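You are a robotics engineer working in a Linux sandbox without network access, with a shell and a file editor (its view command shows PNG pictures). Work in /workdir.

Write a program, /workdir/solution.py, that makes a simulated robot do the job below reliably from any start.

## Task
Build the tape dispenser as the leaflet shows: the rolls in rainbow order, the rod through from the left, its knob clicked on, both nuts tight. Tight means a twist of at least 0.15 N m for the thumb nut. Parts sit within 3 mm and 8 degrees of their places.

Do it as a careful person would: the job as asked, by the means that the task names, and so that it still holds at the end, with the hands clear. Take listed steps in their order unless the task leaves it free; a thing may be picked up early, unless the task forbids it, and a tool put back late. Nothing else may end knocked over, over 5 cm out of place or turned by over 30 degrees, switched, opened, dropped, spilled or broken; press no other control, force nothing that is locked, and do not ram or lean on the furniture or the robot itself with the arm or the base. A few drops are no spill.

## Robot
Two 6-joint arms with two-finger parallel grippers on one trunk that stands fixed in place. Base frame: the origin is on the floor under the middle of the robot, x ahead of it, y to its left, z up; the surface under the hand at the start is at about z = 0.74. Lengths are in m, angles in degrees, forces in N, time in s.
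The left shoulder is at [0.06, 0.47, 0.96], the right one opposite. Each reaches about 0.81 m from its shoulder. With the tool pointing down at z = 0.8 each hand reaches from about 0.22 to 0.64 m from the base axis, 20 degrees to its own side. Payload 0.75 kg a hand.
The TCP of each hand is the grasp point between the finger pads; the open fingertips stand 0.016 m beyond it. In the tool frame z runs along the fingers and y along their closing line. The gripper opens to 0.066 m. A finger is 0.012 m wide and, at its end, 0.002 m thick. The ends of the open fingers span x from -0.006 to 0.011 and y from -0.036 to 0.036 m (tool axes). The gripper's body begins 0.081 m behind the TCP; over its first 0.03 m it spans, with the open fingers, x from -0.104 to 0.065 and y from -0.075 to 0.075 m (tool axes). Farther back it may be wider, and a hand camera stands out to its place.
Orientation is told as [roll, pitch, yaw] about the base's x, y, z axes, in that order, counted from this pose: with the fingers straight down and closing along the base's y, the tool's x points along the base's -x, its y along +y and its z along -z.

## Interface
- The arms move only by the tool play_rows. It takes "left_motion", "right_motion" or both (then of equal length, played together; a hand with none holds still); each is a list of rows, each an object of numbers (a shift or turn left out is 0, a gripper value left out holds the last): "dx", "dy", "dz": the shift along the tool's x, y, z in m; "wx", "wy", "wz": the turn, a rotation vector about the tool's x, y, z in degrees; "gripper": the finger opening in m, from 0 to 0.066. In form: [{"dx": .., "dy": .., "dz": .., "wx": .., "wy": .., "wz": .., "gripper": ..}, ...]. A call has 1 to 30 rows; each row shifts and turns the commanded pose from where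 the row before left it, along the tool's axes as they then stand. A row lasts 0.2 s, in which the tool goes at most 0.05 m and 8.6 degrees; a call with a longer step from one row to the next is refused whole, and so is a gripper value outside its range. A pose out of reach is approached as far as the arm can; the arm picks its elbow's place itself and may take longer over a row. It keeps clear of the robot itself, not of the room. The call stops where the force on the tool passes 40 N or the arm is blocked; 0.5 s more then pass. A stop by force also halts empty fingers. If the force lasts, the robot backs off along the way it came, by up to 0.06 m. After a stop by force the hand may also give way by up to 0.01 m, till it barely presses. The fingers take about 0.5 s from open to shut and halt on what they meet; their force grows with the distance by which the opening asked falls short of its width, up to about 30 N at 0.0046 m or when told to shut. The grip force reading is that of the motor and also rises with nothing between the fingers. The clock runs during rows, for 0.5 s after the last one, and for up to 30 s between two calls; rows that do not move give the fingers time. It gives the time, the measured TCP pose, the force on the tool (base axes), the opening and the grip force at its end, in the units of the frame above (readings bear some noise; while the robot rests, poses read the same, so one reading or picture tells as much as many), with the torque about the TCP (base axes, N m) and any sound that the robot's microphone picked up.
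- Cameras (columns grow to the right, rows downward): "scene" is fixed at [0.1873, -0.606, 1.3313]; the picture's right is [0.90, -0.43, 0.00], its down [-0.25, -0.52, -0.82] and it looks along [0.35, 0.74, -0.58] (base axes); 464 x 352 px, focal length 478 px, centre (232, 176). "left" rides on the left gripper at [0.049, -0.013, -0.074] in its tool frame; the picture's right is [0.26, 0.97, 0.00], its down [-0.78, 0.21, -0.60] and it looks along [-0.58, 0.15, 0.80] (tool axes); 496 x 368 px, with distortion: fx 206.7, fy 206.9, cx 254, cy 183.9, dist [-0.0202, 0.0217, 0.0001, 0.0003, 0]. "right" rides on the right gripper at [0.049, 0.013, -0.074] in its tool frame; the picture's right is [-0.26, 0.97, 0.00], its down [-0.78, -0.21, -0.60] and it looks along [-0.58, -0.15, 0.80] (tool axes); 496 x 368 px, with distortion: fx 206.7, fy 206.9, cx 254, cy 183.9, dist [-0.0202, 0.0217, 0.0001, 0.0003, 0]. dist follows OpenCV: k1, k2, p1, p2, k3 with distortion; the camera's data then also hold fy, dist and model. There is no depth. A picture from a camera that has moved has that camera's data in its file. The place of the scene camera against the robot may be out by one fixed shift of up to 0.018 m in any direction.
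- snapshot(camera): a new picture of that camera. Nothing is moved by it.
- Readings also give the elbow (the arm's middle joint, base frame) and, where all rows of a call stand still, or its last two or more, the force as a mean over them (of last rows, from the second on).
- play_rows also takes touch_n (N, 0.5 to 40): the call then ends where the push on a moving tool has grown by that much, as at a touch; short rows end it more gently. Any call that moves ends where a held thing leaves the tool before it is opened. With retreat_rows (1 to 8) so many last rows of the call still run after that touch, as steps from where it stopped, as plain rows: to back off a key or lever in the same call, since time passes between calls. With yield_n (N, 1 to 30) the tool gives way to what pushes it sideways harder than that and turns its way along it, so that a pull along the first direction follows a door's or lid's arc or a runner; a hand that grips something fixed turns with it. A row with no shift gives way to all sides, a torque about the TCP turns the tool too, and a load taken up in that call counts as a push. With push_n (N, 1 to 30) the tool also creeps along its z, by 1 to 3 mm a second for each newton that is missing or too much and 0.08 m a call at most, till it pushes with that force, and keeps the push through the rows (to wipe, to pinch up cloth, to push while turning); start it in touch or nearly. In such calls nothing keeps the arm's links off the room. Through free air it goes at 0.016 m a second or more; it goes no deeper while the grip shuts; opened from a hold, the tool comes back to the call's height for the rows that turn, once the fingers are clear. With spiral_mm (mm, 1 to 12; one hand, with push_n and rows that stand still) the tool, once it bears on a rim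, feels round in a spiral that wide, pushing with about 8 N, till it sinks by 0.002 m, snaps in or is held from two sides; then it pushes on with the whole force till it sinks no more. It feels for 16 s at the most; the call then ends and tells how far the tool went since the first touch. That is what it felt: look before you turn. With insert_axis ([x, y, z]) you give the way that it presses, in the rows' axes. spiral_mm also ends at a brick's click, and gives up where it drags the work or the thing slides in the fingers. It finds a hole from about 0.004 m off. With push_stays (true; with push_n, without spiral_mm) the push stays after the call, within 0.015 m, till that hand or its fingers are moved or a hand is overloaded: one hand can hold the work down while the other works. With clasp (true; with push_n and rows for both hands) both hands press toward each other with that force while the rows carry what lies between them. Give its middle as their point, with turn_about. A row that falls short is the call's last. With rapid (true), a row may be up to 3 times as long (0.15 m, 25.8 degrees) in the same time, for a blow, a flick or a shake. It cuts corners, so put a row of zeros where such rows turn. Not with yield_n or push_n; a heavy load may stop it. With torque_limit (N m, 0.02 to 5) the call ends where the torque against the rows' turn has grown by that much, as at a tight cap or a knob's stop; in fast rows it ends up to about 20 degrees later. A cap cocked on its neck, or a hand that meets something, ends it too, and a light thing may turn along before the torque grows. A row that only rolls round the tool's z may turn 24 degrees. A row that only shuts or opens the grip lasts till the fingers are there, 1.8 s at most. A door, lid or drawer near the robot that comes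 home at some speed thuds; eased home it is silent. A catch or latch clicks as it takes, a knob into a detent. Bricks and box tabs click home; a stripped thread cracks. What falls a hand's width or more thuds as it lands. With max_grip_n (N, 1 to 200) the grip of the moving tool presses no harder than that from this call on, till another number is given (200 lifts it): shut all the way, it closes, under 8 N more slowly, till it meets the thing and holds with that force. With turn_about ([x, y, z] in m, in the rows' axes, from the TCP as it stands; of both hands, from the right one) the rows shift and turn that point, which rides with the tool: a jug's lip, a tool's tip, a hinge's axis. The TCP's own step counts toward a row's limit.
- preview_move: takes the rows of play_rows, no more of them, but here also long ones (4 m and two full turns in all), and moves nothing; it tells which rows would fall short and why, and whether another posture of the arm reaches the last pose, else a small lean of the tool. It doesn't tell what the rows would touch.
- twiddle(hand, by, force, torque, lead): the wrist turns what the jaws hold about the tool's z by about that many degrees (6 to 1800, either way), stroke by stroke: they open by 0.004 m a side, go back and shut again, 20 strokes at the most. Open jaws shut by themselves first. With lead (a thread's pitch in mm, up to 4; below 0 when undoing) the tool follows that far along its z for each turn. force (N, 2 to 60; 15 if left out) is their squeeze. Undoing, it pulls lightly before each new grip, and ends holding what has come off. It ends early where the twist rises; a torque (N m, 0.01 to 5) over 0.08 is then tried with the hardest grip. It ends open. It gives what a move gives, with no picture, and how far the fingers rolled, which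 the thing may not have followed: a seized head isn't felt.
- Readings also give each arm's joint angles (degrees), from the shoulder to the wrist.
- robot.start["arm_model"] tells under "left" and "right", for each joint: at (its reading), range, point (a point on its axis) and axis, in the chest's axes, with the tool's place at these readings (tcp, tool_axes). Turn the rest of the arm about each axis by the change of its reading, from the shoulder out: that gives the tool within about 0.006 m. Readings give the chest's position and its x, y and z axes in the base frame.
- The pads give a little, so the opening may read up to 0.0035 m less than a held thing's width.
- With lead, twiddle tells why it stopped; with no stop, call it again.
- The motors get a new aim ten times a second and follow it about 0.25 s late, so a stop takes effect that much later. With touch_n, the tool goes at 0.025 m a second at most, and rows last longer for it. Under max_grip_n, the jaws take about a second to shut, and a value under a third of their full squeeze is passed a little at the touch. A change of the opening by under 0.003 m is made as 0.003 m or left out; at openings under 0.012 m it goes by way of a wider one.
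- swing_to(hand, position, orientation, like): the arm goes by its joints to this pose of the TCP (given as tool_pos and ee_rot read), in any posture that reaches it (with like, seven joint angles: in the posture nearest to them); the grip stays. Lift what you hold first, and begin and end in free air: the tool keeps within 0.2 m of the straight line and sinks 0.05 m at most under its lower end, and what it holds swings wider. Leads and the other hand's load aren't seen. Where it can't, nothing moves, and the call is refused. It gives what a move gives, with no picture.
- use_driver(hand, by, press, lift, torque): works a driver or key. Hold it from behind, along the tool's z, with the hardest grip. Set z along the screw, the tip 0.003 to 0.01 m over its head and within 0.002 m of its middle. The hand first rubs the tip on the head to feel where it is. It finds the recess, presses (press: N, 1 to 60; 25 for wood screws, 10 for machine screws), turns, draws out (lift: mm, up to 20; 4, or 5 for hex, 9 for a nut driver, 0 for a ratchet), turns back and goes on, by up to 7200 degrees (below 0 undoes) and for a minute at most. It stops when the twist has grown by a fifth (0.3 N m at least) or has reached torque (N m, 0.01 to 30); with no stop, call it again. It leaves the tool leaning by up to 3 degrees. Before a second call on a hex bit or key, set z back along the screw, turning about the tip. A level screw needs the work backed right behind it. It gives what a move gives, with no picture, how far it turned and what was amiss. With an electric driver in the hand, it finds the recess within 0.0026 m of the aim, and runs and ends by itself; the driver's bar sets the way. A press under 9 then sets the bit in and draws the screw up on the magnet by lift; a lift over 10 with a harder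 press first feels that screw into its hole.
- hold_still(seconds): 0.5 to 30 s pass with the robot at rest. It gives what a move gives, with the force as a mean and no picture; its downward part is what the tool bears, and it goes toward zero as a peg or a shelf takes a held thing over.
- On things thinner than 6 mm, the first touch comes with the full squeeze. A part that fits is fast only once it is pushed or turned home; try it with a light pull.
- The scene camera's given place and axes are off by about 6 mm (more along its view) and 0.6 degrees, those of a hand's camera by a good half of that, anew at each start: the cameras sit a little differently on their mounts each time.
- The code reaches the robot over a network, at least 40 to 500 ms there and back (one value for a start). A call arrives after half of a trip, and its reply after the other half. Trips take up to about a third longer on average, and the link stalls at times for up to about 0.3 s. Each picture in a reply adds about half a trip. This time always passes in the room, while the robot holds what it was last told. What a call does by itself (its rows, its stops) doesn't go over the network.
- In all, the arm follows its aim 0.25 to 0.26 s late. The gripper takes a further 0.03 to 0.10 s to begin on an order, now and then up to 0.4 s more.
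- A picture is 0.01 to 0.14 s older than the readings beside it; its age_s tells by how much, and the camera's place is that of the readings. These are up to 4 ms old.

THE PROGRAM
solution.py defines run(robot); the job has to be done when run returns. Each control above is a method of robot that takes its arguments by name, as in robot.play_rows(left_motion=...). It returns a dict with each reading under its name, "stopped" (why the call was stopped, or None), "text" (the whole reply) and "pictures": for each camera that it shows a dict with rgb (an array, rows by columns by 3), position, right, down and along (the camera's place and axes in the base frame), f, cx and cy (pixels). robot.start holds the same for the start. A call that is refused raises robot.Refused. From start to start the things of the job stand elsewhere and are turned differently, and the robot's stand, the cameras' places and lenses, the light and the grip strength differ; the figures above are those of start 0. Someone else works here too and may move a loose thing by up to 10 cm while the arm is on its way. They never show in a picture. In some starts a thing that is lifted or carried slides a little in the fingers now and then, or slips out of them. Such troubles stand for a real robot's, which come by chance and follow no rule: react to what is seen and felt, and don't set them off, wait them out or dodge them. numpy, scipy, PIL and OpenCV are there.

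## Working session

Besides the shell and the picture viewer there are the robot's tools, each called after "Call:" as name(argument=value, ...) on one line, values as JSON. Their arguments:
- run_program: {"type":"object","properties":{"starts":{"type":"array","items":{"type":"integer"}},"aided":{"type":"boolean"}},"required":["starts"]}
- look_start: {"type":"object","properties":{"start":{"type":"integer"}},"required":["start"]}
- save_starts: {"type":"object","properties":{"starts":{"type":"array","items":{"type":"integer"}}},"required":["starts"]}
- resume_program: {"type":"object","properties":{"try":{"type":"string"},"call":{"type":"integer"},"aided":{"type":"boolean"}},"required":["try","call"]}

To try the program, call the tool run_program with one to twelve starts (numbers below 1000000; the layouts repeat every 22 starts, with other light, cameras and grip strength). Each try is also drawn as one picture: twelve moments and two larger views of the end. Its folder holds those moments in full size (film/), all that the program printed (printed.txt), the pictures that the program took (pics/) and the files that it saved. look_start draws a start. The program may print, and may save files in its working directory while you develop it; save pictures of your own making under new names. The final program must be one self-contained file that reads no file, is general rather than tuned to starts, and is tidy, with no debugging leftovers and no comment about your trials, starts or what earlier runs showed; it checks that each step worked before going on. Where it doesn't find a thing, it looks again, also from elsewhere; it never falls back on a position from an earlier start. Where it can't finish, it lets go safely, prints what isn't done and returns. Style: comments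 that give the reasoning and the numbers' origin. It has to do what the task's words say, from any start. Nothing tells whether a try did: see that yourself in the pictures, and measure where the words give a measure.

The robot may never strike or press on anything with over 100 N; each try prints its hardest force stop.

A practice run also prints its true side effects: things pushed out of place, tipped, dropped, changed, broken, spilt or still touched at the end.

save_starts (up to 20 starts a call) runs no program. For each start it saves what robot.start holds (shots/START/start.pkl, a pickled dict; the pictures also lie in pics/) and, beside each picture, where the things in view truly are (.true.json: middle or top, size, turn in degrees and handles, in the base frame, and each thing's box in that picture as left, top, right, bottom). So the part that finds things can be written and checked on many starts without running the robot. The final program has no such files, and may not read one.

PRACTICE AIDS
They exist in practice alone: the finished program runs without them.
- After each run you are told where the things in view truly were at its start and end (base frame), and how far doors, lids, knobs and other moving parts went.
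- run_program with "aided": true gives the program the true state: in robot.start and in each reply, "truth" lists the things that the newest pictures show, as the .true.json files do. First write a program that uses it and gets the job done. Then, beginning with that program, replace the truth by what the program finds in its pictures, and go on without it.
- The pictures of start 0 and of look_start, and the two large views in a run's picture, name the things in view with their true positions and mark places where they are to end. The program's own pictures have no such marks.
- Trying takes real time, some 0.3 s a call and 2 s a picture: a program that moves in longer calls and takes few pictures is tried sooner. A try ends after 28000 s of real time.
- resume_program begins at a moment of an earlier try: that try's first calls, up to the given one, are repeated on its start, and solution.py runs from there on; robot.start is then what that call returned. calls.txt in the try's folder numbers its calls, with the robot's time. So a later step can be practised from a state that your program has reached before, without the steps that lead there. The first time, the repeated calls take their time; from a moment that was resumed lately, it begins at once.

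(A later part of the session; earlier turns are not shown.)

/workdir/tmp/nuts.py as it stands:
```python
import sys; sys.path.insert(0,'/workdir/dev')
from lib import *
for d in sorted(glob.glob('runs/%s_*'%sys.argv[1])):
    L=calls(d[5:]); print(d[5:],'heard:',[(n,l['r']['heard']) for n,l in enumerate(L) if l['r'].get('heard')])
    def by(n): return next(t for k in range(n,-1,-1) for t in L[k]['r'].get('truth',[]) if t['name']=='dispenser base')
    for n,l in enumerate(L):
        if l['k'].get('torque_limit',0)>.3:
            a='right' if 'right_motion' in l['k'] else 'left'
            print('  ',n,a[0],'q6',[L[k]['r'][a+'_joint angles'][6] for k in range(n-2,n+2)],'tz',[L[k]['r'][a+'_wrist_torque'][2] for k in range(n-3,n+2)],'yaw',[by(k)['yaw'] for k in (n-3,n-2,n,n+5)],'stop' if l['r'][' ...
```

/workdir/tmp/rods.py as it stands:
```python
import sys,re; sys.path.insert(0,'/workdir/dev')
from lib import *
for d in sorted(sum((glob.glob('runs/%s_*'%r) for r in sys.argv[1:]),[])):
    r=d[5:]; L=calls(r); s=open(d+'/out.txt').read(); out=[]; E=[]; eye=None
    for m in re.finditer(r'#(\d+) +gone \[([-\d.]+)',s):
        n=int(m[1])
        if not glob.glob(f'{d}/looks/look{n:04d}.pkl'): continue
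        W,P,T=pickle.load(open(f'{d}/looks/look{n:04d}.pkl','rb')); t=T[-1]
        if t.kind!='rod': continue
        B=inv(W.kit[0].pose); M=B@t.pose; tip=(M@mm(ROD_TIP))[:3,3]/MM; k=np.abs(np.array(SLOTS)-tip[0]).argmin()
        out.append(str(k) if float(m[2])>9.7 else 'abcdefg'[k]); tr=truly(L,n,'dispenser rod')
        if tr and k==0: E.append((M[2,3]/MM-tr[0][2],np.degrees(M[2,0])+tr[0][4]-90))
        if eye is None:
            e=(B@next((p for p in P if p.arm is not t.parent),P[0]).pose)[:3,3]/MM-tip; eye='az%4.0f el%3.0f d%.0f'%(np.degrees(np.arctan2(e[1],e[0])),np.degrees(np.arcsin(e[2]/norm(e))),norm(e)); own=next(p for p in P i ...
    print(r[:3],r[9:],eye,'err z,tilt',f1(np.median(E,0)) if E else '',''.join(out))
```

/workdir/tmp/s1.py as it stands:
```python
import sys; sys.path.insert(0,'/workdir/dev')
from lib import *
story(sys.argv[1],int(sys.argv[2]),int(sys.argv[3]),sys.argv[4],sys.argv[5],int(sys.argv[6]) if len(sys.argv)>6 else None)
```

Call:
run_program(starts=[43,44,46,51,53,55,56,57,63,69,76,81], aided=true)

```text
start 43: the program ran to its end; ended at 2232 s after 1097 calls; force stops 0; side effects: none; picture: runs/024_start43/film.png
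truly, at the start (base frame, m): dispenser base middle [0.407, -0.13, 0.767], turned 118.0 degrees; end plate middle [0.312, 0.201, 0.776], turned -69.0 degrees; end plate middle [0.377, 0.026, 0.776], turned -69.0 degrees; divider middle [0.322, 0.172, 0.772], turned -69.0 degrees; divider middle [0.333, 0.143, 0.772], turned -69.0 degrees; divider middle [0.344, 0.113, 0.772], turned -69.0 degrees; divider middle [0.355, 0.084, 0.772], turned -69.0 degrees; divider middle [0.366, 0.055, 0.772], turned -69.0 degrees; spotted tape roll middle [0.502, 0.139, 0.769], turned -89.0 degrees; spotted tape roll middle [0.297, 0.282, 0.747], turned 21.0 degrees; spotted tape roll middle [0.503, 0.071, 0.769], turned -89.0 degrees; spotted tape roll middle [0.364, 0.293, 0.747], turned 68.0 degrees; spotted tape roll middle [0.502, 0.105, 0.769], turned -89.0 degrees; spotted tape roll middle [0.502, 0.173, 0.769], turned -89.0 degrees; dispenser rod middle [0.641, 0.148, 0.762], turned 174.0 degrees; tear bar middle [0.566, -0.087, 0.746], turned 72.0 degrees
truly, at the end (base frame, m): dispenser base middle [0.304, -0.136, 0.767], turned -99.0 degrees; end plate middle [0.34, -0.06, 0.776], turned 81.0 degrees; end plate middle [0.316, -0.219, 0.776], turned -98.0 degrees; divider middle [0.336, -0.088, 0.772], turned 82.0 degrees; divider middle [0.332, -0.114, 0.772], turned 82.0 degrees; divider middle [0.328, -0.139, 0.772], turned 82.0 degrees; divider middle [0.32, -0.191, 0.772], turned -99.0 degrees; divider middle [0.324, -0.165, 0.772], turned -99.0 degrees; spotted tape roll middle [0.338, -0.074, 0.771], turned -99.0 degrees; spotted tape roll middle [0.334, -0.1, 0.771], turned -99.0 degrees; spotted tape roll middle [0.33, -0.127, 0.771], turned -99.0 degrees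; spotted tape roll middle [0.326, -0.153, 0.771], turned -99.0 degrees; spotted tape roll middle [0.322, -0.179, 0.771], turned -99.0 degrees; spotted tape roll middle [0.318, -0.204, 0.771], turned -99.0 degrees; dispenser rod middle [0.329, -0.135, 0.772], turned 171.0 degrees; tear bar middle [0.263, -0.129, 0.774], turned -99.0 degrees

start 44: the program ran to its end; ended at 2516 s after 1259 calls; force stops 0; side effects: none; picture: runs/024_start44/film.png
truly, at the start (base frame, m): dispenser base middle [0.424, -0.151, 0.767], turned 57.0 degrees; end plate middle [0.423, 0.222, 0.776], turned -99.0 degrees; end plate middle [0.394, 0.038, 0.776], turned -99.0 degrees; divider middle [0.418, 0.191, 0.772], turned -99.0 degrees; divider middle [0.413, 0.16, 0.772], turned -99.0 degrees; divider middle [0.408, 0.13, 0.772], turned -99.0 degrees; divider middle [0.403, 0.099, 0.772], turned -99.0 degrees; divider middle [0.398, 0.068, 0.772], turned -99.0 degrees; spotted tape roll middle [0.507, 0.134, 0.769], turned -86.0 degrees; spotted tape roll middle [0.5, 0.236, 0.769], turned -86.0 degrees; spotted tape roll middle [0.511, 0.066, 0.769], turned -86.0 degrees; spotted tape roll middle [0.502, 0.202, 0.769], turned -86.0 degrees; spotted tape roll middle [0.509, 0.1, 0.769], turned -86.0 degrees; spotted tape roll middle [0.504, 0.168, 0.769], turned -86.0 degrees; dispenser rod middle [0.62, 0.141, 0.762], turned -179.0 degrees; tear bar middle [0.532, 0.299, 0.746], turned -169.0 degrees
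truly, at the end (base frame, m): dispenser base middle [0.317, 0.197, 0.767], turned -106.0 degrees; end plate middle [0.362, 0.268, 0.776], turned -106.0 degrees; end plate middle [0.318, 0.114, 0.776], turned -106.0 degrees; divider middle [0.355, 0.241, 0.772], turned -106.0 degrees; divider middle [0.326, 0.141, 0.772], turned -106.0 degrees; divider middle [0.333, 0.166, 0.772], turned -106.0 degrees; divider middle [0.34, 0.191, 0.772], turned -106.0 degrees; divider middle [0.347, 0.216, 0.772], turned -106.0 degrees; spotted tape roll middle [0.358, 0.253, 0.771], turned -106.0 degrees; spotted tape roll middle [0.35, 0.228, 0.771], turned -106.0 degrees; spotted tape roll middle [0.343, 0.203, 0.771], turned -106.0 degrees; spotted tape roll middle [0.336, 0.178, 0.771], turned -106.0 degrees; spotted tape roll middle [0.329, 0.153, 0.771], turned -106.0 degrees; spotted tape roll middle [0.322, 0.128, 0.771], turned -106.0 degrees; dispenser rod middle [0.342, 0.195, 0.772], turned 164.0 degrees; tear bar middle [0.275, 0.209, 0.774], turned 74.0 degrees

start 46: the program ran to its end; ended at 2422 s after 1191 calls; force stops 0; side effects: none; picture: runs/024_start46/film.png
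truly, at the start (base frame, m): dispenser base middle [0.399, -0.216, 0.767], turned -41.0 degrees; end plate middle [0.398, 0.154, 0.776], turned -92.0 degrees; end plate middle [0.392, -0.032, 0.776], turned -92.0 degrees; divider middle [0.397, 0.123, 0.772], turned -92.0 degrees; divider middle [0.396, 0.092, 0.772], turned -92.0 degrees; divider middle [0.395, 0.061, 0.772], turned -92.0 degrees; divider middle [0.394, 0.03, 0.772], turned -92.0 degrees; divider middle [0.393, -0.001, 0.772], turned -92.0 degrees; spotted tape roll middle [0.524, 0.059, 0.769], turned -90.0 degrees; spotted tape roll middle [0.557, 0.221, 0.76], turned 136.0 degrees; spotted tape roll middle [0.524, -0.009, 0.769], turned -90.0 degrees; spotted tape roll middle [0.524, 0.127, 0.769], turned -90.0 degrees; spotted tape roll middle [0.524, 0.025, 0.769], turned -90.0 degrees; spotted tape roll middle [0.524, 0.093, 0.769], turned -90.0 degrees; dispenser rod middle [0.641, 0.051, 0.762], turned -173.0 degrees; tear bar middle [0.595, 0.046, 0.762], turned -83.0 degrees
truly, at the end (base frame, m): dispenser base middle [0.261, 0.062, 0.767], turned 87.0 degrees; end plate middle [0.241, 0.143, 0.776], turned -93.0 degrees; end plate middle [0.233, -0.017, 0.776], turned -93.0 degrees; divider middle [0.24, 0.115, 0.772], turned -93.0 degrees; divider middle [0.238, 0.089, 0.772], turned -93.0 degrees; divider middle [0.237, 0.063, 0.772], turned -93.0 degrees; divider middle [0.236, 0.037, 0.772], turned -93.0 degrees; divider middle [0.235, 0.011, 0.772], turned -93.0 degrees; spotted tape roll middle [0.234, -0.001, 0.771], turned -93.0 degrees; spotted tape roll middle [0.235, 0.024, 0.771], turned 87.0 degrees; spotted tape roll middle [0.236, 0.05, 0.771], turned -93.0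 degrees; spotted tape roll middle [0.238, 0.076, 0.771], turned -93.0 degrees; spotted tape roll middle [0.239, 0.102, 0.771], turned -93.0 degrees; spotted tape roll middle [0.24, 0.128, 0.771], turned -93.0 degrees; dispenser rod middle [0.237, 0.058, 0.772], turned -3.0 degrees; tear bar middle [0.302, 0.061, 0.774], turned 87.0 degrees

start 51: the program ran to its end; ended at 2449 s after 1258 calls; force stops 0; side effects: none; picture: runs/024_start51/film.png
truly, at the start (base frame, m): dispenser base middle [0.394, -0.132, 0.767], turned 130.0 degrees; end plate middle [0.298, 0.243, 0.776], turned -71.0 degrees; end plate middle [0.358, 0.067, 0.776], turned -71.0 degrees; divider middle [0.308, 0.214, 0.772], turned -71.0 degrees; divider middle [0.318, 0.185, 0.772], turned -71.0 degrees; divider middle [0.328, 0.155, 0.772], turned -71.0 degrees; divider middle [0.338, 0.126, 0.772], turned -71.0 degrees; divider middle [0.348, 0.097, 0.772], turned -71.0 degrees; spotted tape roll middle [0.485, 0.131, 0.769], turned -81.0 degrees; spotted tape roll middle [0.463, 0.292, 0.747], turned -63.0 degrees; spotted tape roll middle [0.496, 0.064, 0.769], turned -81.0 degrees; spotted tape roll middle [0.559, 0.302, 0.747], turned 0.0 degrees; spotted tape roll middle [0.491, 0.097, 0.769], turned -81.0 degrees; spotted tape roll middle [0.48, 0.164, 0.769], turned -81.0 degrees; dispenser rod middle [0.64, 0.115, 0.762], turned 177.0 degrees; tear bar middle [0.589, 0.149, 0.762], turned -83.0 degrees
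truly, at the end (base frame, m): dispenser base middle [0.301, -0.062, 0.767], turned -103.0 degrees; end plate middle [0.342, 0.012, 0.776], turned -103.0 degrees; end plate middle [0.307, -0.146, 0.776], turned 78.0 degrees; divider middle [0.336, -0.017, 0.772], turned 78.0 degrees; divider middle [0.324, -0.067, 0.772], turned 78.0 degrees; divider middle [0.319, -0.093, 0.772], turned 78.0 degrees; divider middle [0.331, -0.042, 0.772], turned -103.0 degrees; divider middle [0.313, -0.118, 0.772], turned 78.0 degrees; spotted tape roll middle [0.333, -0.029, 0.771], turned -103.0 degrees; spotted tape roll middle [0.328, -0.054, 0.771], turned -103.0 degrees; spotted tape roll middle [0.322, -0.08, 0.771], turned -103.0 degrees; spotted tape roll middle [0.316, -0.105, 0.771], turned -103.0 degrees; spotted tape roll middle [0.311, -0.13, 0.771], turned -103.0 degrees; dispenser rod middle [0.326, -0.062, 0.772], turned 168.0 degrees; tear bar middle [0.26, -0.053, 0.774], turned -102.0 degrees; rod knob middle [0.304, -0.16, 0.772], turned -12.0 degrees

start 53: the program ran to its end; ended at 1992 s after 1001 calls; force stops 0; side effects: none; picture: runs/024_start53/film.png
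truly, at the start (base frame, m): dispenser base middle [0.46, -0.131, 0.767], turned -107.0 degrees; end plate middle [0.397, 0.215, 0.776], turned -129.0 degrees; end plate middle [0.279, 0.071, 0.776], turned -129.0 degrees; divider middle [0.377, 0.191, 0.772], turned -129.0 degrees; divider middle [0.357, 0.167, 0.772], turned -129.0 degrees; divider middle [0.338, 0.143, 0.772], turned -129.0 degrees; divider middle [0.318, 0.119, 0.772], turned -129.0 degrees; divider middle [0.298, 0.095, 0.772], turned -129.0 degrees; spotted tape roll middle [0.51, 0.14, 0.769], turned -90.0 degrees; spotted tape roll middle [0.413, 0.306, 0.747], turned -70.0 degrees; spotted tape roll middle [0.51, 0.072, 0.769], turned -90.0 degrees; spotted tape roll middle [0.51, 0.208, 0.769], turned -90.0 degrees; spotted tape roll middle [0.51, 0.106, 0.769], turned -90.0 degrees; spotted tape roll middle [0.51, 0.174, 0.769], turned -90.0 degrees; dispenser rod middle [0.628, 0.14, 0.762], turned 175.0 degrees; tear bar middle [0.582, 0.145, 0.762], turned -95.0 degrees
truly, at the end (base frame, m): dispenser base middle [0.357, -0.037, 0.767], turned -119.0 degrees; end plate middle [0.417, 0.022, 0.776], turned -119.0 degrees; end plate middle [0.339, -0.118, 0.776], turned -119.0 degrees; divider middle [0.353, -0.094, 0.772], turned 61.0 degrees; divider middle [0.365, -0.071, 0.772], turned 61.0 degrees; divider middle [0.403, -0.003, 0.772], turned -119.0 degrees; divider middle [0.39, -0.026, 0.772], turned -119.0 degrees; divider middle [0.378, -0.049, 0.772], turned -119.0 degrees; spotted tape roll middle [0.41, 0.008, 0.771], turned -119.0 degrees; spotted tape roll middle [0.397, -0.015, 0.771], turned -119.0 degrees; spotted tape roll middle [0.384, -0.037, 0.771],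 turned -119.0 degrees; spotted tape roll middle [0.372, -0.059, 0.771], turned -119.0 degrees; spotted tape roll middle [0.359, -0.082, 0.771], turned -119.0 degrees; spotted tape roll middle [0.346, -0.106, 0.771], turned -119.0 degrees; dispenser rod middle [0.38, -0.044, 0.772], turned 151.0 degrees; tear bar middle [0.32, -0.016, 0.774], turned -119.0 degrees

start 55: the program ran to its end; ended at 1995 s after 1057 calls; force stops 0; side effects: roll orange is still touched; picture: runs/024_start55/film.png
truly, at the start (base frame, m): dispenser base middle [0.422, -0.265, 0.767], turned -70.0 degrees; end plate middle [0.428, 0.121, 0.776], turned -94.0 degrees; end plate middle [0.416, -0.065, 0.776], turned -94.0 degrees; divider middle [0.426, 0.09, 0.772], turned -94.0 degrees; divider middle [0.424, 0.059, 0.772], turned -94.0 degrees; divider middle [0.422, 0.028, 0.772], turned -94.0 degrees; divider middle [0.42, -0.003, 0.772], turned -94.0 degrees; divider middle [0.418, -0.034, 0.772], turned -94.0 degrees; spotted tape roll middle [0.519, -0.015, 0.769], turned -93.0 degrees; spotted tape roll middle [0.637, 0.136, 0.747], turned -170.0 degrees; spotted tape roll middle [0.515, -0.083, 0.769], turned -93.0 degrees; spotted tape roll middle [0.523, 0.053, 0.769], turned -93.0 degrees; spotted tape roll middle [0.517, -0.049, 0.769], turned -93.0 degrees; spotted tape roll middle [0.521, 0.019, 0.769], turned -93.0 degrees; dispenser rod middle [0.638, -0.104, 0.762], turned -177.0 degrees; tear bar middle [0.592, -0.105, 0.762], turned -87.0 degrees
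truly, at the end (base frame, m): dispenser base middle [0.293, -0.056, 0.767], turned -108.0 degrees; end plate middle [0.209, -0.106, 0.787], turned 34.0 degrees; end plate middle [0.292, -0.14, 0.776], turned -108.0 degrees; divider middle [0.308, -0.088, 0.772], turned -108.0 degrees; divider middle [0.316, -0.066, 0.772], turned -108.0 degrees; divider middle [0.235, -0.09, 0.787], turned 35.0 degrees; divider middle [0.345, -0.018, 0.78], turned -140.0 degrees; divider middle [0.3, -0.113, 0.772], turned -107.0 degrees; spotted tape roll middle [0.324, -0.032, 0.778], turned 75.0 degrees; spotted tape roll middle [0.357, -0.01, 0.778], turned 43.0 degrees; spotted tape roll middle [0.312, -0.077, 0.772], turned -107.0 degrees; spotted tape roll middle [0.305, -0.099, 0.771], turned -108.0 degrees; spotted tape roll middle [0.297, -0.124, 0.771], turned 72.0 degrees; dispenser rod middle [0.273, -0.065, 0.785], turned 109.0 degrees; tear bar middle [0.591, -0.105, 0.762], turned -87.0 degrees; rod knob middle [0.516, -0.117, 0.761], turned -51.0 degrees

start 56: the program ran to its end; ended at 2286 s after 1173 calls; force stops 0; side effects: none; picture: runs/024_start56/film.png
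truly, at the start (base frame, m): dispenser base middle [0.424, -0.165, 0.767], turned -102.0 degrees; end plate middle [0.317, 0.157, 0.776], turned -51.0 degrees; end plate middle [0.434, 0.013, 0.776], turned -51.0 degrees; divider middle [0.337, 0.133, 0.772], turned -51.0 degrees; divider middle [0.356, 0.109, 0.772], turned -51.0 degrees; divider middle [0.376, 0.085, 0.772], turned -51.0 degrees; divider middle [0.395, 0.061, 0.772], turned -51.0 degrees; divider middle [0.415, 0.037, 0.772], turned -51.0 degrees; spotted tape roll middle [0.534, 0.085, 0.769], turned -87.0 degrees; spotted tape roll middle [0.56, 0.252, 0.747], turned 47.0 degrees; spotted tape roll middle [0.538, 0.017, 0.769], turned -87.0 degrees; spotted tape roll middle [0.53, 0.153, 0.769], turned -87.0 degrees; spotted tape roll middle [0.536, 0.051, 0.769], turned -87.0 degrees; spotted tape roll middle [0.532, 0.119, 0.769], turned -87.0 degrees; dispenser rod middle [0.688, 0.104, 0.762], turned -167.0 degrees; tear bar middle [0.642, 0.094, 0.762], turned -77.0 degrees
truly, at the end (base frame, m): dispenser base middle [0.307, -0.121, 0.767], turned -95.0 degrees; end plate middle [0.337, -0.043, 0.776], turned 86.0 degrees; end plate middle [0.325, -0.204, 0.776], turned -94.0 degrees; divider middle [0.335, -0.071, 0.772], turned 86.0 degrees; divider middle [0.329, -0.149, 0.772], turned 85.0 degrees; divider middle [0.334, -0.098, 0.772], turned -95.0 degrees; divider middle [0.327, -0.175, 0.772], turned 85.0 degrees; divider middle [0.331, -0.124, 0.772], turned -95.0 degrees; spotted tape roll middle [0.334, -0.085, 0.771], turned -95.0 degrees; spotted tape roll middle [0.33, -0.136, 0.771], turned -95.0 degrees; spotted tape roll middle [0.328, -0.162, 0.771], turned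 -95.0 degrees; spotted tape roll middle [0.326, -0.188, 0.771], turned -95.0 degrees; dispenser rod middle [0.332, -0.119, 0.772], turned 175.0 degrees; tear bar middle [0.265, -0.118, 0.774], turned -95.0 degrees; rod knob middle [0.324, -0.219, 0.772], turned 175.0 degrees; thumb nut middle [0.271, -0.048, 0.787], turned -34.0 degrees

start 57: the program ran to its end; ended at 3234 s after 1586 calls; force stops 0; side effects: none; picture: runs/024_start57/film.png
truly, at the start (base frame, m): dispenser base middle [0.371, -0.081, 0.767], turned 16.0 degrees; end plate middle [0.394, 0.225, 0.776], turned -85.0 degrees; end plate middle [0.41, 0.04, 0.776], turned -85.0 degrees; divider middle [0.397, 0.194, 0.772], turned -85.0 degrees; divider middle [0.399, 0.164, 0.772], turned -85.0 degrees; divider middle [0.402, 0.133, 0.772], turned -85.0 degrees; divider middle [0.405, 0.102, 0.772], turned -85.0 degrees; divider middle [0.408, 0.071, 0.772], turned -85.0 degrees; spotted tape roll middle [0.499, 0.141, 0.769], turned -96.0 degrees; spotted tape roll middle [0.348, 0.297, 0.747], turned -149.0 degrees; spotted tape roll middle [0.493, 0.073, 0.769], turned -96.0 degrees; spotted tape roll middle [0.575, 0.269, 0.747], turned 153.0 degrees; spotted tape roll middle [0.496, 0.107, 0.769], turned -96.0 degrees; spotted tape roll middle [0.503, 0.175, 0.769], turned -96.0 degrees; dispenser rod middle [0.63, 0.101, 0.762], turned -179.0 degrees; tear bar middle [0.583, 0.101, 0.762], turned -89.0 degrees
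truly, at the end (base frame, m): dispenser base middle [0.299, -0.109, 0.767], turned -103.0 degrees; end plate middle [0.341, -0.036, 0.776], turned -103.0 degrees; end plate middle [0.304, -0.193, 0.776], turned -103.0 degrees; divider middle [0.334, -0.064, 0.772], turned -103.0 degrees; divider middle [0.317, -0.14, 0.772], turned -103.0 degrees; divider middle [0.31, -0.165, 0.772], turned -103.0 degrees; divider middle [0.328, -0.09, 0.772], turned -103.0 degrees; divider middle [0.323, -0.115, 0.772], turned -103.0 degrees; spotted tape roll middle [0.331, -0.077, 0.771], turned -103.0 degrees; spotted tape roll middle [0.325, -0.103, 0.771], turned -103.0 degrees; spotted tape roll middle [0.319, -0.127, 0.771], turned -103.0 degrees; spotted tape roll middle [0.313, -0.152, 0.771], turned -103.0 degrees; spotted tape roll middle [0.307, -0.178, 0.771], turned -103.0 degrees; dispenser rod middle [0.324, -0.111, 0.772], turned 167.0 degrees; tear bar middle [0.258, -0.101, 0.774], turned -103.0 degrees; rod knob middle [0.301, -0.208, 0.772], turned 167.0 degrees

start 63: the program ran to its end; ended at 2174 s after 1002 calls; force stops 0; side effects: none; picture: runs/024_start63/film.png
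truly, at the start (base frame, m): dispenser base middle [0.449, -0.207, 0.767], turned -64.0 degrees; end plate middle [0.415, 0.157, 0.776], turned -92.0 degrees; end plate middle [0.409, -0.029, 0.776], turned -92.0 degrees; divider middle [0.414, 0.126, 0.772], turned -92.0 degrees; divider middle [0.413, 0.095, 0.772], turned -92.0 degrees; divider middle [0.412, 0.064, 0.772], turned -92.0 degrees; divider middle [0.411, 0.033, 0.772], turned -92.0 degrees; divider middle [0.41, 0.002, 0.772], turned -92.0 degrees; spotted tape roll middle [0.508, 0.099, 0.769], turned -84.0 degrees; spotted tape roll middle [0.498, 0.201, 0.769], turned -84.0 degrees; spotted tape roll middle [0.514, 0.031, 0.769], turned -84.0 degrees; spotted tape roll middle [0.501, 0.167, 0.769], turned -84.0 degrees; spotted tape roll middle [0.511, 0.065, 0.769], turned -84.0 degrees; spotted tape roll middle [0.505, 0.133, 0.769], turned -84.0 degrees; dispenser rod middle [0.635, 0.186, 0.762], turned 178.0 degrees; tear bar middle [0.348, 0.01, 0.746], turned -90.0 degrees
truly, at the end (base frame, m): dispenser base middle [0.253, 0.135, 0.767], turned 89.0 degrees; end plate middle [0.231, 0.216, 0.776], turned -91.0 degrees; end plate middle [0.227, 0.055, 0.776], turned -91.0 degrees; divider middle [0.228, 0.084, 0.772], turned -92.0 degrees; divider middle [0.23, 0.161, 0.772], turned -91.0 degrees; divider middle [0.229, 0.136, 0.772], turned -91.0 degrees; divider middle [0.229, 0.11, 0.772], turned -91.0 degrees; divider middle [0.231, 0.188, 0.772], turned 89.0 degrees; spotted tape roll middle [0.228, 0.07, 0.771], turned -91.0 degrees; spotted tape roll middle [0.229, 0.097, 0.771], turned -91.0 degrees; spotted tape roll middle [0.229, 0.123, 0.771], turned -91.0 degrees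; spotted tape roll middle [0.23, 0.148, 0.771], turned -91.0 degrees; spotted tape roll middle [0.23, 0.174, 0.771], turned -91.0 degrees; spotted tape roll middle [0.231, 0.201, 0.771], turned -91.0 degrees; dispenser rod middle [0.229, 0.131, 0.772], turned -2.0 degrees; tear bar middle [0.296, 0.134, 0.774], turned -92.0 degrees

start 69: the program ran to its end; ended at 1871 s after 979 calls; force stops 0; side effects: none; picture: runs/024_start69/film.png
truly, at the start (base frame, m): dispenser base middle [0.428, -0.132, 0.767], turned -61.0 degrees; end plate middle [0.339, 0.261, 0.776], turned -79.0 degrees; end plate middle [0.374, 0.078, 0.776], turned -79.0 degrees; divider middle [0.345, 0.23, 0.772], turned -79.0 degrees; divider middle [0.351, 0.2, 0.772], turned -79.0 degrees; divider middle [0.357, 0.169, 0.772], turned -79.0 degrees; divider middle [0.362, 0.139, 0.772], turned -79.0 degrees; divider middle [0.368, 0.108, 0.772], turned -79.0 degrees; spotted tape roll middle [0.472, 0.135, 0.769], turned -92.0 degrees; spotted tape roll middle [0.553, 0.256, 0.747], turned -20.0 degrees; spotted tape roll middle [0.47, 0.067, 0.769], turned -92.0 degrees; spotted tape roll middle [0.481, 0.3, 0.747], turned -19.0 degrees; spotted tape roll middle [0.471, 0.101, 0.769], turned -92.0 degrees; spotted tape roll middle [0.473, 0.169, 0.769], turned -92.0 degrees; dispenser rod middle [0.631, 0.09, 0.762], turned 176.0 degrees; tear bar middle [0.584, 0.094, 0.762], turned -94.0 degrees
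truly, at the end (base frame, m): dispenser base middle [0.315, -0.046, 0.767], turned -110.0 degrees; end plate middle [0.365, 0.022, 0.776], turned -110.0 degrees; end plate middle [0.311, -0.13, 0.776], turned 70.0 degrees; divider middle [0.356, -0.005, 0.772], turned -110.0 degrees; divider middle [0.347, -0.03, 0.772], turned -110.0 degrees; divider middle [0.321, -0.103, 0.772], turned 70.0 degrees; divider middle [0.33, -0.079, 0.772], turned 70.0 degrees; divider middle [0.338, -0.054, 0.772], turned -110.0 degrees; spotted tape roll middle [0.36, 0.006, 0.771], turned -110.0 degrees; spotted tape roll middle [0.351, -0.018, 0.771], turned -110.0 degrees; spotted tape roll middle [0.342, -0.042, 0.771], turned -110.0 degrees; spotted tape roll middle [0.333, -0.067, 0.771], turned -110.0 degrees; spotted tape roll middle [0.325, -0.091, 0.771], turned -110.0 degrees; spotted tape roll middle [0.316, -0.116, 0.771], turned -110.0 degrees; dispenser rod middle [0.34, -0.05, 0.772], turned 161.0 degrees; tear bar middle [0.276, -0.033, 0.774], turned -110.0 degrees

start 76: the program ran to its end; ended at 1888 s after 988 calls; force stops 0; side effects: none; picture: runs/024_start76/film.png
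truly, at the start (base frame, m): dispenser base middle [0.492, -0.085, 0.767], turned 2.0 degrees; end plate middle [0.322, 0.209, 0.776], turned -55.0 degrees; end plate middle [0.428, 0.056, 0.776], turned -55.0 degrees; divider middle [0.339, 0.183, 0.772], turned -55.0 degrees; divider middle [0.357, 0.158, 0.772], turned -55.0 degrees; divider middle [0.375, 0.133, 0.772], turned -55.0 degrees; divider middle [0.393, 0.107, 0.772], turned -55.0 degrees; divider middle [0.411, 0.082, 0.772], turned -55.0 degrees; spotted tape roll middle [0.533, 0.158, 0.769], turned -87.0 degrees; spotted tape roll middle [0.427, 0.298, 0.747], turned -126.0 degrees; spotted tape roll middle [0.537, 0.09, 0.769], turned -87.0 degrees; spotted tape roll middle [0.551, 0.328, 0.761], turned -100.0 degrees; spotted tape roll middle [0.535, 0.124, 0.769], turned -87.0 degrees; spotted tape roll middle [0.531, 0.192, 0.769], turned -87.0 degrees; dispenser rod middle [0.698, 0.21, 0.762], turned 170.0 degrees; tear bar middle [0.652, 0.219, 0.762], turned -100.0 degrees
truly, at the end (base frame, m): dispenser base middle [0.29, -0.026, 0.767], turned -90.0 degrees; end plate middle [0.315, 0.055, 0.776], turned -90.0 degrees; end plate middle [0.315, -0.106, 0.776], turned 90.0 degrees; divider middle [0.315, -0.026, 0.772], turned 91.0 degrees; divider middle [0.314, 0.026, 0.772], turned -90.0 degrees; divider middle [0.314, -0.052, 0.772], turned 90.0 degrees; divider middle [0.315, 0.0, 0.772], turned -90.0 degrees; divider middle [0.315, -0.078, 0.772], turned -90.0 degrees; spotted tape roll middle [0.314, 0.014, 0.771], turned -90.0 degrees; spotted tape roll middle [0.314, -0.013, 0.771], turned -90.0 degrees; spotted tape roll middle [0.314, -0.038, 0.771], turned -90.0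 degrees; spotted tape roll middle [0.314, -0.064, 0.771], turned -90.0 degrees; dispenser rod middle [0.315, -0.021, 0.772], turned -180.0 degrees; tear bar middle [0.248, -0.026, 0.774], turned 91.0 degrees; rod knob middle [0.315, -0.121, 0.772], turned -180.0 degrees; thumb nut middle [0.248, -0.096, 0.787], turned -26.0 degrees

start 81: the program ran to its end; ended at 2274 s after 1100 calls; force stops 0; side effects: none; picture: runs/024_start81/film.png
truly, at the start (base frame, m): dispenser base middle [0.393, -0.206, 0.767], turned 19.0 degrees; end plate middle [0.386, 0.11, 0.776], turned -121.0 degrees; end plate middle [0.29, -0.049, 0.776], turned -121.0 degrees; divider middle [0.37, 0.084, 0.772], turned -121.0 degrees; divider middle [0.354, 0.057, 0.772], turned -121.0 degrees; divider middle [0.338, 0.031, 0.772], turned -121.0 degrees; divider middle [0.322, 0.004, 0.772], turned -121.0 degrees; divider middle [0.306, -0.023, 0.772], turned -121.0 degrees; spotted tape roll middle [0.51, 0.04, 0.769], turned -90.0 degrees; spotted tape roll middle [0.416, 0.186, 0.747], turned -28.0 degrees; spotted tape roll middle [0.51, -0.028, 0.769], turned -90.0 degrees; spotted tape roll middle [0.51, 0.108, 0.769], turned -90.0 degrees; spotted tape roll middle [0.51, 0.006, 0.769], turned -90.0 degrees; spotted tape roll middle [0.51, 0.074, 0.769], turned -90.0 degrees; dispenser rod middle [0.619, 0.012, 0.762], turned -177.0 degrees; tear bar middle [0.572, 0.01, 0.762], turned -87.0 degrees
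truly, at the end (base frame, m): dispenser base middle [0.377, -0.147, 0.767], turned -117.0 degrees; end plate middle [0.434, -0.087, 0.776], turned -117.0 degrees; end plate middle [0.361, -0.23, 0.776], turned 63.0 degrees; divider middle [0.41, -0.136, 0.772], turned -117.0 degrees; divider middle [0.422, -0.113, 0.772], turned -117.0 degrees; divider middle [0.374, -0.205, 0.772], turned -117.0 degrees; divider middle [0.386, -0.182, 0.772], turned 63.0 degrees; divider middle [0.398, -0.159, 0.772], turned 63.0 degrees; spotted tape roll middle [0.428, -0.1, 0.771], turned -117.0 degrees; spotted tape roll middle [0.416, -0.124, 0.771], turned -117.0 degrees; spotted tape roll middle [0.404, -0.146, 0.771], turned -117.0 degrees; spotted tape roll middle [0.392, -0.17, 0.771], turned -117.0 degrees; spotted tape roll middle [0.38, -0.193, 0.771], turned -117.0 degrees; spotted tape roll middle [0.368, -0.216, 0.771], turned -117.0 degrees; dispenser rod middle [0.4, -0.155, 0.772], turned 153.0 degrees; tear bar middle [0.34, -0.129, 0.774], turned -118.0 degrees
```

```bash
cd /workdir; ./ov 024 | cut -c1-420; python tmp/rods.py 024; tail -qn2 runs/024_*/out.txt | grep -v STATE
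```

```text
43: #73 jaws did not close on the orange roll as they sh; #1097 done t=2232
44: #839 nut is not tight yet; #897 nut NS; #958 nut is not tight yet; #1018 nut NS; #1078 nut is not tight yet; #1138 nut NS; #1199 nut is not tight yet; #1259 nut is not tight yet; 
46: #594 bar has left the fingers; #813 nut is not tight yet; #1011 nut is not tight yet; #1079 nut is not tight yet; #1191 done t=2422
51: #206 roll is nowhere to be seen; #649 end plate does not go home; #1258 done t=2449
53: #199 yellow roll has left the fingers; #760 nut is not tight yet; #1001 done t=1992
55: #534 rod does not go home; #622 rod does not go home; #711 rod NS; #787 orange roll NS; #843 jaws did not close on the orange roll as they sh; #896 jaws did not close on the orange roll as they sh; #949 jaws did not close on the orange roll as they sh; #1057 orange roll NS; 
56: #995 nut is not tight yet; #1060 nut is not tight yet; #1173 done t=2286
57: #225 blue roll has left the fingers; #652 rod does not go home; #669 base NS; #902 rod does not go home; #1342 nut is not tight yet; #1586 done t=3234
63: #1002 done t=2174
69: #979 done t=1871
76: #988 done t=1888
81: #810 nut is not tight yet; #885 jaws did not close on the nut as they should; #1100 done t=2274
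024 43 az -95 el 44 d202 own-tip 1 err z,tilt [0.4 0.2] 01234
024 44 az -58 el 42 d183 own-tip 1 err z,tilt [1.7 0.3] 01234
024 46 az  99 el 50 d140 own-tip 0 err z,tilt [-0.1 0.2] 01234
024 51 az -92 el 41 d153 own-tip 0 err z,tilt [0.8 -0.2] 01234
024 53 az -69 el 21 d192 own-tip 0 err z,tilt [0.2 0.6] 01234
024 55 az -94 el 51 d275 own-tip 0 err z,tilt [0.1 -0.1] 01cccccccc01cccccccc01234
024 56 az -98 el 43 d204 own-tip 1 err z,tilt [-0.5 -0.3] 01234
024 57 az -96 el 43 d273 own-tip 0 err z,tilt [-0.4 -0.3] 0bbbbbbbba0bb1cc0123e456
024 63 az  79 el 57 d179 own-tip 0 err z,tilt [-0.0 -0.1] 01234
024 69 az-102 el 47 d156 own-tip 1 err z,tilt [-1.6 -0.2] 01234
024 76 az-101 el 39 d284 own-tip 1 err z,tilt [-1.0 -0.2] 01234
024 81 az -94 el 43 d153 own-tip 1 err z,tilt [2.1 0.8] 01234
The dispenser is built.
Looking again: a nut is not tight yet
The dispenser is built.
The dispenser is built.
The dispenser is built.
#1057    stock base 0.62/647 d1.2,0.0 | base 0.62/0 d1.2,0.0 | orange  0.53/17 d0.1,1.2 | orange  0.53/0 d0.1,1.2
The dispenser is built.
The dispenser is built.
The dispenser is built.
The dispenser is built.
The dispenser is built.
The dispenser is built.
```

```bash
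cd /workdir && R=024 W=130 ./p 44 760 960 | grep -v "twist -2" | cut -c1-130; grep -h " nut \[" runs/024_*/out.txt | grep -v grip | grep -v rests | tr '\n' ' '
```

```text
#763 see l nut 0.89/38 d0.8,0.1
#765 stroke [0.2 -0.5 5.1] hand [-0.2 0.3 -0.8 -0.4 -0.4 -0.1] 23.7
#768 twist 290 q6 -130 [0.03, -0.12, 0.0] [-0.5 -1.7 7.3]
#773 see l nut 0.92/38 d0.5,0.1
#774 stroke [-0.1 -0.2 4.0] hand [0.4 -0.3 -1.0 -0.4 -0.5 -0.4] 24.0
#777 twist 290 q6 -129 [0.12, 0.16, 0.1] [0.7 -0.9 8.9]
#782 see l nut 0.87/38 d0.4,0.1
#786 stroke [-0.2 0.1 3.0] hand [-0.2 -0.2 0.4 -0.4 -0.4 -0.1] 22.4
#789 twist 290 q6 -130 [-0.04, -0.18, -0.03] [-0.5 -0.8 10.0]
#794 see l nut 0.74/38 d1.8,0.1 > d1.1,0.5
#795 stroke [0.6 0.9 2.4] hand [0.2 0.4 0.3 -0.3 -0.4 -0.1] 24.0
#798 twist 290 q6 -129 [0.24, 0.23, 0.14] [3.0 -6.2 11.7]
#803 see l nut 0.82/38 d0.8,0.0
#807 stroke [-0.2 0.2 0.1] hand [0.7 -0.1 -1.0 -0.2 -0.4 -0.3] 22.6
#811 twist 290 q6 -129 [0.24, 0.3, 0.1] [3.6 -8.3 10.6]
#816 see l nut 0.87/38 d0.3,0.0
#818 stroke [-0.1 0.0 0.1] hand [0.6 -0.4 0.0 -0.3 -0.3 -0.0] 23.8
#822 twist 290 q6 -129 [-0.09, 0.12, 0.14] [0.1 -0.8 6.5]
#827 see l nut 0.95/38 d0.4,0.1
#829 stroke [-0.1 0.1 0.0] hand [0.4 -0.1 0.6 -0.4 -0.4 -0.2] 22.7
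 #832 play_rows {'stopped': 'stopped in row 9 (left hand): the torque grew by the amount asked; the commanded pose is now the meas
#832 twist 290 q6 9 [-0.27, -0.19, -0.17] [-1.0 2.5 -0.1]
#834 twist 35 q6 -25 [-0.23, -0.18, 0.33] [1.1 1.5 17.7]
#839 LOW nut 0.26/38 [0.2 0.2 -0.0 -0.0 0.0 0.1]
#839 see l nut 0.26/38 d0.2,0.0 > d5.9,2.5
#839 nut [5.5 1.8 -0.5]
Looking again: a nut is not tight yet
#839 == STATE trouble t=1602 cpu=106 mem=308
#885 LOW base 0.54/3493 [1.0 2.1 -0.0 0.0 -0.0 -0.5]
#885 LOW nut 0.49/70 [-2.1 -1.7 -0.5 0.1 -0.2 -0.0]
#885 == STATE survey t=1686 cpu=121 mem=308
#887 see l base 0.87/426 d0.3,0.0 | nut 0.95/38 d0.5,0.4
#890 stroke [0.1 -0.3 0.0] hand [-0.1 0.0 -0.1 -0.0 0.1 -0.0] 23.4
 #892 play_rows {'stopped': 'stopped in row 22 (left hand): the held thing left the tool; the commanded pose is now the measured o
#893 twist 290 q6 74 [-0.36, -0.19, -0.1] [-0.7 1.5 -1.6]
#896 twist -86 q6 160 [0.23, 0.19, -0.05] [0.2 -3.3 0.5]
#897 LOW nut 0.24/38 [-0.2 -0.2 0.0 -0.0 0.0 -0.1]
#897 LOW nut 0.24/0 [-0.2 -0.2 0.0 -0.0 0.0 -0.1]
Looking again: the nut is not seen where it was expected
#897 == STATE trouble t=1727 cpu=122 mem=308
#944 LOW base 0.34/5190 [-0.0 0.2 0.0 0.0 0.0 -0.2]
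#944 == STATE survey t=1820 cpu=135 mem=308
#946 see l base 0.86/361 d0.4,0.1 | nut 0.92/38 d0.2,0.2
#949 stroke [0.1 -0.4 0.0] hand [0.2 -0.5 0.4 -0.0 -0.2 -0.3] 23.0
 #951 play_rows {'stopped': 'stopped in row 12 (left hand): the torque grew by the amount asked; the commanded pose is now the mea
#951 twist 291 q6 119 [-0.16, -0.11, -0.41] [-1.6 3.1 0.6]
#953 twist 35 q6 86 [0.37, 0.19, 0.14] [-3.9 -3.4 27.9]
#958 LOW nut 0.47/38 [-0.2 0.7 0.0 -0.0 -0.0 0.1]
#958 see l nut 0.47/38 d0.8,0.0 > d15.0,6.4
#958 nut [-5.2 13.3 2.9]
Looking again: a nut is not tight yet
#958 == STATE trouble t=1865 cpu=136 mem=308
#916    nut [0.0 0.0 0.0] #1051    nut [-0.1 -0.0 -0.0] #717    nut [0.0 -0.0 -0.0] #839    nut [5.5 1.8 -0.5] #958    nut [-5.2 13.3 2.9] #1078    nut [-5.8 13.4 3.8] #1199    nut [-12.5 13.6 -0.4] #1259    nut [-7.7 3.2 -4.4] #813    nut [-5.7 -2.1 -0.7] #874    nut [-0.2 0.0 -0.0] #1011    nut [2.4 -4.6 -1.2] #1079    nut [5.5 -0.8 -3.7] #1144    nut [0.3 -0.3 -0.0] #1090    nut [-0.0 0.0 0.0] #1212    nut [0.3 0.4 0.1] #760    nut [-4.0 2.3 2.9] #821    nut [-0.6 0.4 -0.0] #955    nut [0.4 0.4 0.0] #873    nut [-0.0 0.0 0.0] #995    nut [-3.7 4.4 -2.1] #1060    nut [-0.1 -3.0 -0.5] #1127    nut [0.4 -0.2 -0.0] #1342    nut [-2.8 0.9 -0.8] #1410    nut [-0.2 0.0 0.0] #1540    nut [-0.3 0.2 0.0] #832    nut [0.3 -0.1 -0.0] #956    nut [0.0 -0.0 0.0] #804    nut [0.0 0.0 0.0] #933    nut [0.0 -0.0 0.0] #803    nut [0.3 -0.2 0.0] #942    nut [0.0 0.0 0.0] #810    nut [-1.2 2.1 0.2] #872    nut [0.0 -0.0 0.0] #1054    nut [-0.3 0.1 0.0] 
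```

```bash
cd /workdir && python tmp/s1.py 024_start44 828 839 'thumb nut' left 827 | cut -d' ' -f1,7-10,15-; python tmp/s1.py 024_start44 888 897 'thumb nut' left 887| cut -d' ' -f1,7-10,15-;  python tmp/s1.py 024_start44 948 958 'thumb nut' left 946| cut -d' ' -f1,7-10,15-; python tmp/nuts.py 024 | cut -c1-220
```

```text
828 tips [73.4 -37.6 50.0] 32.8 [2.5 -3.7 -2.8] base [288.0 158.0] -98.0
829 tips [74.5 -38.2 50.0] 22.7 [-0.9 2.5 -0.3] base [288.0 159.0] -98.0
830 tips [74.4 -38.1 50.0] 22.7 [1.8 -5.2 10.5] base [288.0 159.0] -98.0
831 tips [70.1 -42.4 49.4] 22.6 [-2.9 5.5 6.7] base [288.0 159.0] -98.0
832 tips [68.5 -41.5 49.1] 22.6 [-1.0 2.5 -0.1] base [288.0 159.0] -98.0
833 tips [68.3 -41.6 48.1] 22.6 [3.4 -6.9 20.1] base [288.0 159.0] -98.0
834 tips [63.1 -41.0 42.1] 22.2 [1.1 1.5 17.7] base [288.0 159.0] -98.0
835 tips [63.2 -41.0 42.1] 22.2 [-0.6 0.9 -0.7] base [288.0 159.0] -98.0
836 tips [63.1 -41.0 42.1] 28.3 [-0.8 1.8 0.2] base [288.0 159.0] -98.0
837 tips [61.7 -40.7 74.7] 28.3 [-0.7 0.7 -8.8] base [288.0 159.0] -98.0
838 tips [61.3 -40.7 75.0] 65.9 [-1.5 4.7 -1.8] base [288.0 159.0] -98.0
888 tips [73.1 -38.4 62.9] 0.00] w 33.0 [2.3 -2.9 6.0] base [288.0 159.0] -98.0
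889 tips [73.6 -38.5 51.1] 0.00] w 33.0 [2.1 -2.7 6.0] base [288.0 159.0] -98.0
890 tips [73.5 -38.7 50.7] 0.00] w 23.4 [-2.8 6.4 7.1] base [288.0 159.0] -98.0
891 tips [73.4 -38.6 50.6] 0.00] w 23.4 [2.4 -4.9 11.4] base [288.0 159.0] -98.0
892 tips [70.1 -59.9 49.0] 0.0 [-1.1 2.1 -1.3] base [297.0 159.0] -95.0
894 tips [70.0 -60.2 49.2] 0.0 [-1.5 6.0 -1.3] base [297.0 159.0] -95.0
895 tips [69.9 -60.2 49.3] 33.0 [-1.4 1.5 -0.5] base [297.0 159.0] -95.0
896 tips [93.6 -58.9 49.6] w 33.0 [0.2 -3.3 0.5] base [302.0 176.0] -97.0
948 tips [73.0 -37.9 50.4] 33.0 [0.0 -0.7 6.1] base [301.0 177.0] -97.0
949 tips [73.2 -38.7 50.2] 23.0 [2.6 -3.8 9.0] base [302.0 177.0] -97.0
950 tips [73.2 -38.7 50.1] w 23.0 [1.8 -4.3 11.7] base [302.0 177.0] -97.0
951 tips [80.8 -44.0 49.6] 20.3 [-1.6 3.1 0.6] base [304.0 181.0] -99.0
952 tips [80.7 -43.6 49.6] 20.2 [2.7 -3.5 24.4] base [304.0 181.0] -99.0
953 tips [79.1 -54.5 48.1] 9.9 [-3.9 -3.4 27.9] base [305.0 181.0] -99.0
954 tips [79.6 -55.0 48.0] 9.8 [-2.3 0.9 1.5] base [305.0 181.0] -99.0
955 tips [79.6 -55.0 48.1] 15.7 [0.0 1.1 0.5] base [305.0 181.0] -99.0
956 tips [79.6 -55.1 80.2] 15.7 [-0.1 1.6 -9.5] base [305.0 181.0] -99.0
957 tips [79.8 -55.1 80.5] 65.9 [-2.6 2.9 -0.7] base [305.0 181.0] -99.0
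024_start43 heard: [(714, 'snap')]
   911 r q6 [-14.4, -15.1, 7.6, 7.5] tz [0.05, -0.07, 0.04, -0.03, -0.01] yaw [-101.0, -101.0, -101.0, -101.0] stop
   1046 r q6 [25.4, 24.8, 27.1, 27.1] tz [0.15, -0.08, 0.03, 0.05, -0.02] yaw [-98.0, -99.0, -99.0, -99.0] stop
024_start44 heard: [(540, 'snap')]
   712 l q6 [-43.5, -43.2, -69.2, -68.8] tz [0.12, -0.12, 0.04, -0.02, 0.01] yaw [-96.0, -96.0, -97.0, -97.0] stop
   834 l q6 [8.5, 9.0, -24.6, -24.8] tz [0.13, -0.17, 0.09, 0.33, -0.17] yaw [-98.0, -98.0, -98.0, -98.0] ----
   953 l q6 [118.4, 118.9, 85.5, 86.4] tz [0.09, -0.41, -0.33, 0.14, -0.21] yaw [-97.0, -99.0, -99.0, -99.0] ----
   1013 l q6 [117.9, 118.3, 84.6, 85.0] tz [0.07, -0.42, -0.08, 0.03, -0.15] yaw [-99.0, -101.0, -101.0, -101.0] ----
   1073 l q6 [116.9, 117.1, 82.6, 82.3] tz [0.05, -0.07, -0.09, 0.0, -0.13] yaw [-101.0, -103.0, -103.0, -103.0] ----
   1133 l q6 [113.7, 114.3, 80.9, 81.9] tz [0.07, -0.47, -0.33, 0.01, -0.18] yaw [-102.0, -104.0, -104.0, -103.0] ----
   1193 l q6 [114.0, 114.9, 108.5, 108.5] tz [0.08, -0.17, 0.1, -0.08, -0.08] yaw [-104.0, -105.0, -104.0, -104.0] stop
   1254 l q6 [152.6, 153.5, 119.1, 119.6] tz [0.04, -0.05, 0.14, 0.29, 0.03] yaw [-104.0, -104.0, -106.0, -106.0] ----
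024_start46 heard: [(571, 'snap')]
   808 l q6 [25.7, 26.5, -7.7, -7.8] tz [0.12, -0.14, 0.03, 0.22, -0.22] yaw [91.0, 91.0, 91.0, 90.0] ----
   869 l q6 [158.0, 158.8, 153.6, 153.6] tz [0.02, -0.18, -0.07, -0.04, 0.01] yaw [91.0, 90.0, 90.0, 90.0] stop
   1006 r q6 [17.2, 16.6, 50.6, 50.9] tz [0.14, -0.14, 0.05, 0.27, -0.12] yaw [89.0, 89.0, 89.0, 89.0] ----
   1074 l q6 [159.8, 160.2, 125.6, 125.5] tz [0.02, -0.02, 0.11, 0.21, -0.09] yaw [89.0, 88.0, 87.0, 87.0] ----
   1139 r q6 [-137.2, -137.7, -135.6, -135.7] tz [0.0, -0.12, -0.09, -0.04, -0.03] yaw [87.0, 87.0, 87.0, 87.0] stop
024_start51 heard: [(908, 'snap')]
   1085 r q6 [-4.3, -5.3, 17.3, 17.3] tz [0.05, -0.33, -0.04, -0.05, -0.05] yaw [-102.0, -102.0, -102.0, -102.0] stop
   1207 l q6 [14.1, 15.0, -10.5, -10.1] tz [0.14, -0.13, 0.12, -0.31, -0.15] yaw [-102.0, -102.0, -103.0, -103.0] stop
024_start53 heard: [(589, 'snap')]
   755 r q6 [-2.2, -2.8, 31.5, 31.8] tz [0.07, 0.0, 0.19, 0.26, -0.09] yaw [-120.0, -120.0, -120.0, -120.0] ----
   816 r q6 [-133.6, -133.8, -131.6, -131.7] tz [-0.04, -0.12, -0.16, 0.0, 0.02] yaw [-120.0, -120.0, -120.0, -120.0] stop
   950 l q6 [5.4, 5.9, -16.7, -16.6] tz [0.11, -0.11, -0.02, -0.08, -0.1] yaw [-119.0, -119.0, -119.0, -119.0] stop
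024_start55 heard: []
024_start56 heard: [(679, 'snap')]
   868 r q6 [5.3, 4.9, 6.6, 6.3] tz [0.02, -0.13, -0.07, -0.06, 0.0] yaw [-95.0, -95.0, -95.0, -95.0] stop
   990 r q6 [12.1, 11.4, 45.4, 45.3] tz [-0.04, -0.12, -0.15, 0.22, -0.05] yaw [-94.0, -94.0, -94.0, -94.0] ----
   1055 r q6 [-149.5, -150.2, -115.4, -115.4] tz [-0.11, -0.02, 0.11, 0.08, -0.11] yaw [-94.0, -94.0, -95.0, -95.0] ----
   1122 l q6 [141.8, 142.7, 140.4, 140.5] tz [0.02, -0.19, -0.08, -0.05, 0.0] yaw [-95.0, -95.0, -95.0, -95.0] stop
024_start57 heard: [(1157, 'snap')]
   1337 r q6 [-7.6, -8.1, 25.9, 26.0] tz [0.1, -0.11, -0.06, 0.27, -0.07] yaw [-100.0, -100.0, -101.0, -101.0] ----
   1405 l q6 [158.8, 159.3, 138.5, 138.8] tz [0.04, -0.1, 0.05, -0.25, -0.13] yaw [-100.0, -101.0, -103.0, -103.0] stop
   1535 r q6 [5.9, 5.3, 23.2, 23.2] tz [0.01, -0.13, -0.04, -0.07, -0.06] yaw [-103.0, -103.0, -103.0, -103.0] stop
024_start63 heard: [(647, 'snap')]
   827 l q6 [23.7, 24.1, -1.6, -1.5] tz [0.05, -0.01, 0.06, -0.08, -0.06] yaw [89.0, 89.0, 89.0, 89.0] stop
   951 l q6 [-9.6, -8.7, -25.6, -25.5] tz [0.07, -0.2, 0.05, -0.07, -0.04] yaw [89.0, 89.0, 89.0, 89.0] stop
024_start69 heard: [(632, 'snap')]
   799 r q6 [58.4, 58.0, 59.8, 59.6] tz [0.12, -0.1, -0.03, -0.08, -0.1] yaw [-110.0, -115.0, -115.0, -115.0] stop
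   928 l q6 [-10.5, -10.2, -12.0, -11.6] tz [0.12, -0.23, -0.06, -0.21, -0.05] yaw [-110.0, -110.0, -110.0, -110.0] stop
024_start76 heard: [(606, 'snap')]
   798 r q6 [42.6, 42.0, 44.0, 43.7] tz [0.12, -0.13, -0.16, -0.22, -0.22] yaw [-89.0, -89.0, -89.0, -89.0] stop
   937 l q6 [-40.0, -39.6, -42.2, -42.1] tz [0.12, -0.13, -0.15, -0.04, -0.01] yaw [-90.0, -90.0, -90.0, -90.0] stop
024_start81 heard: [(632, 'snap')]
   805 r q6 [32.8, 32.4, 65.9, 65.7] tz [-0.01, -0.15, -0.03, 0.28, -0.15] yaw [-114.0, -114.0, -114.0, -114.0] ----
   867 r q6 [-156.4, -156.7, -143.7, -143.8] tz [-0.01, 0.01, 0.15, -0.06, -0.02] yaw [-114.0, -114.0, -114.0, -114.0] stop
   1049 r q6 [23.6, 22.7, 42.7, 42.5] tz [0.15, -0.47, -0.2, -0.23, -0.24] yaw [-115.0, -117.0, -117.0, -117.0] stop
```

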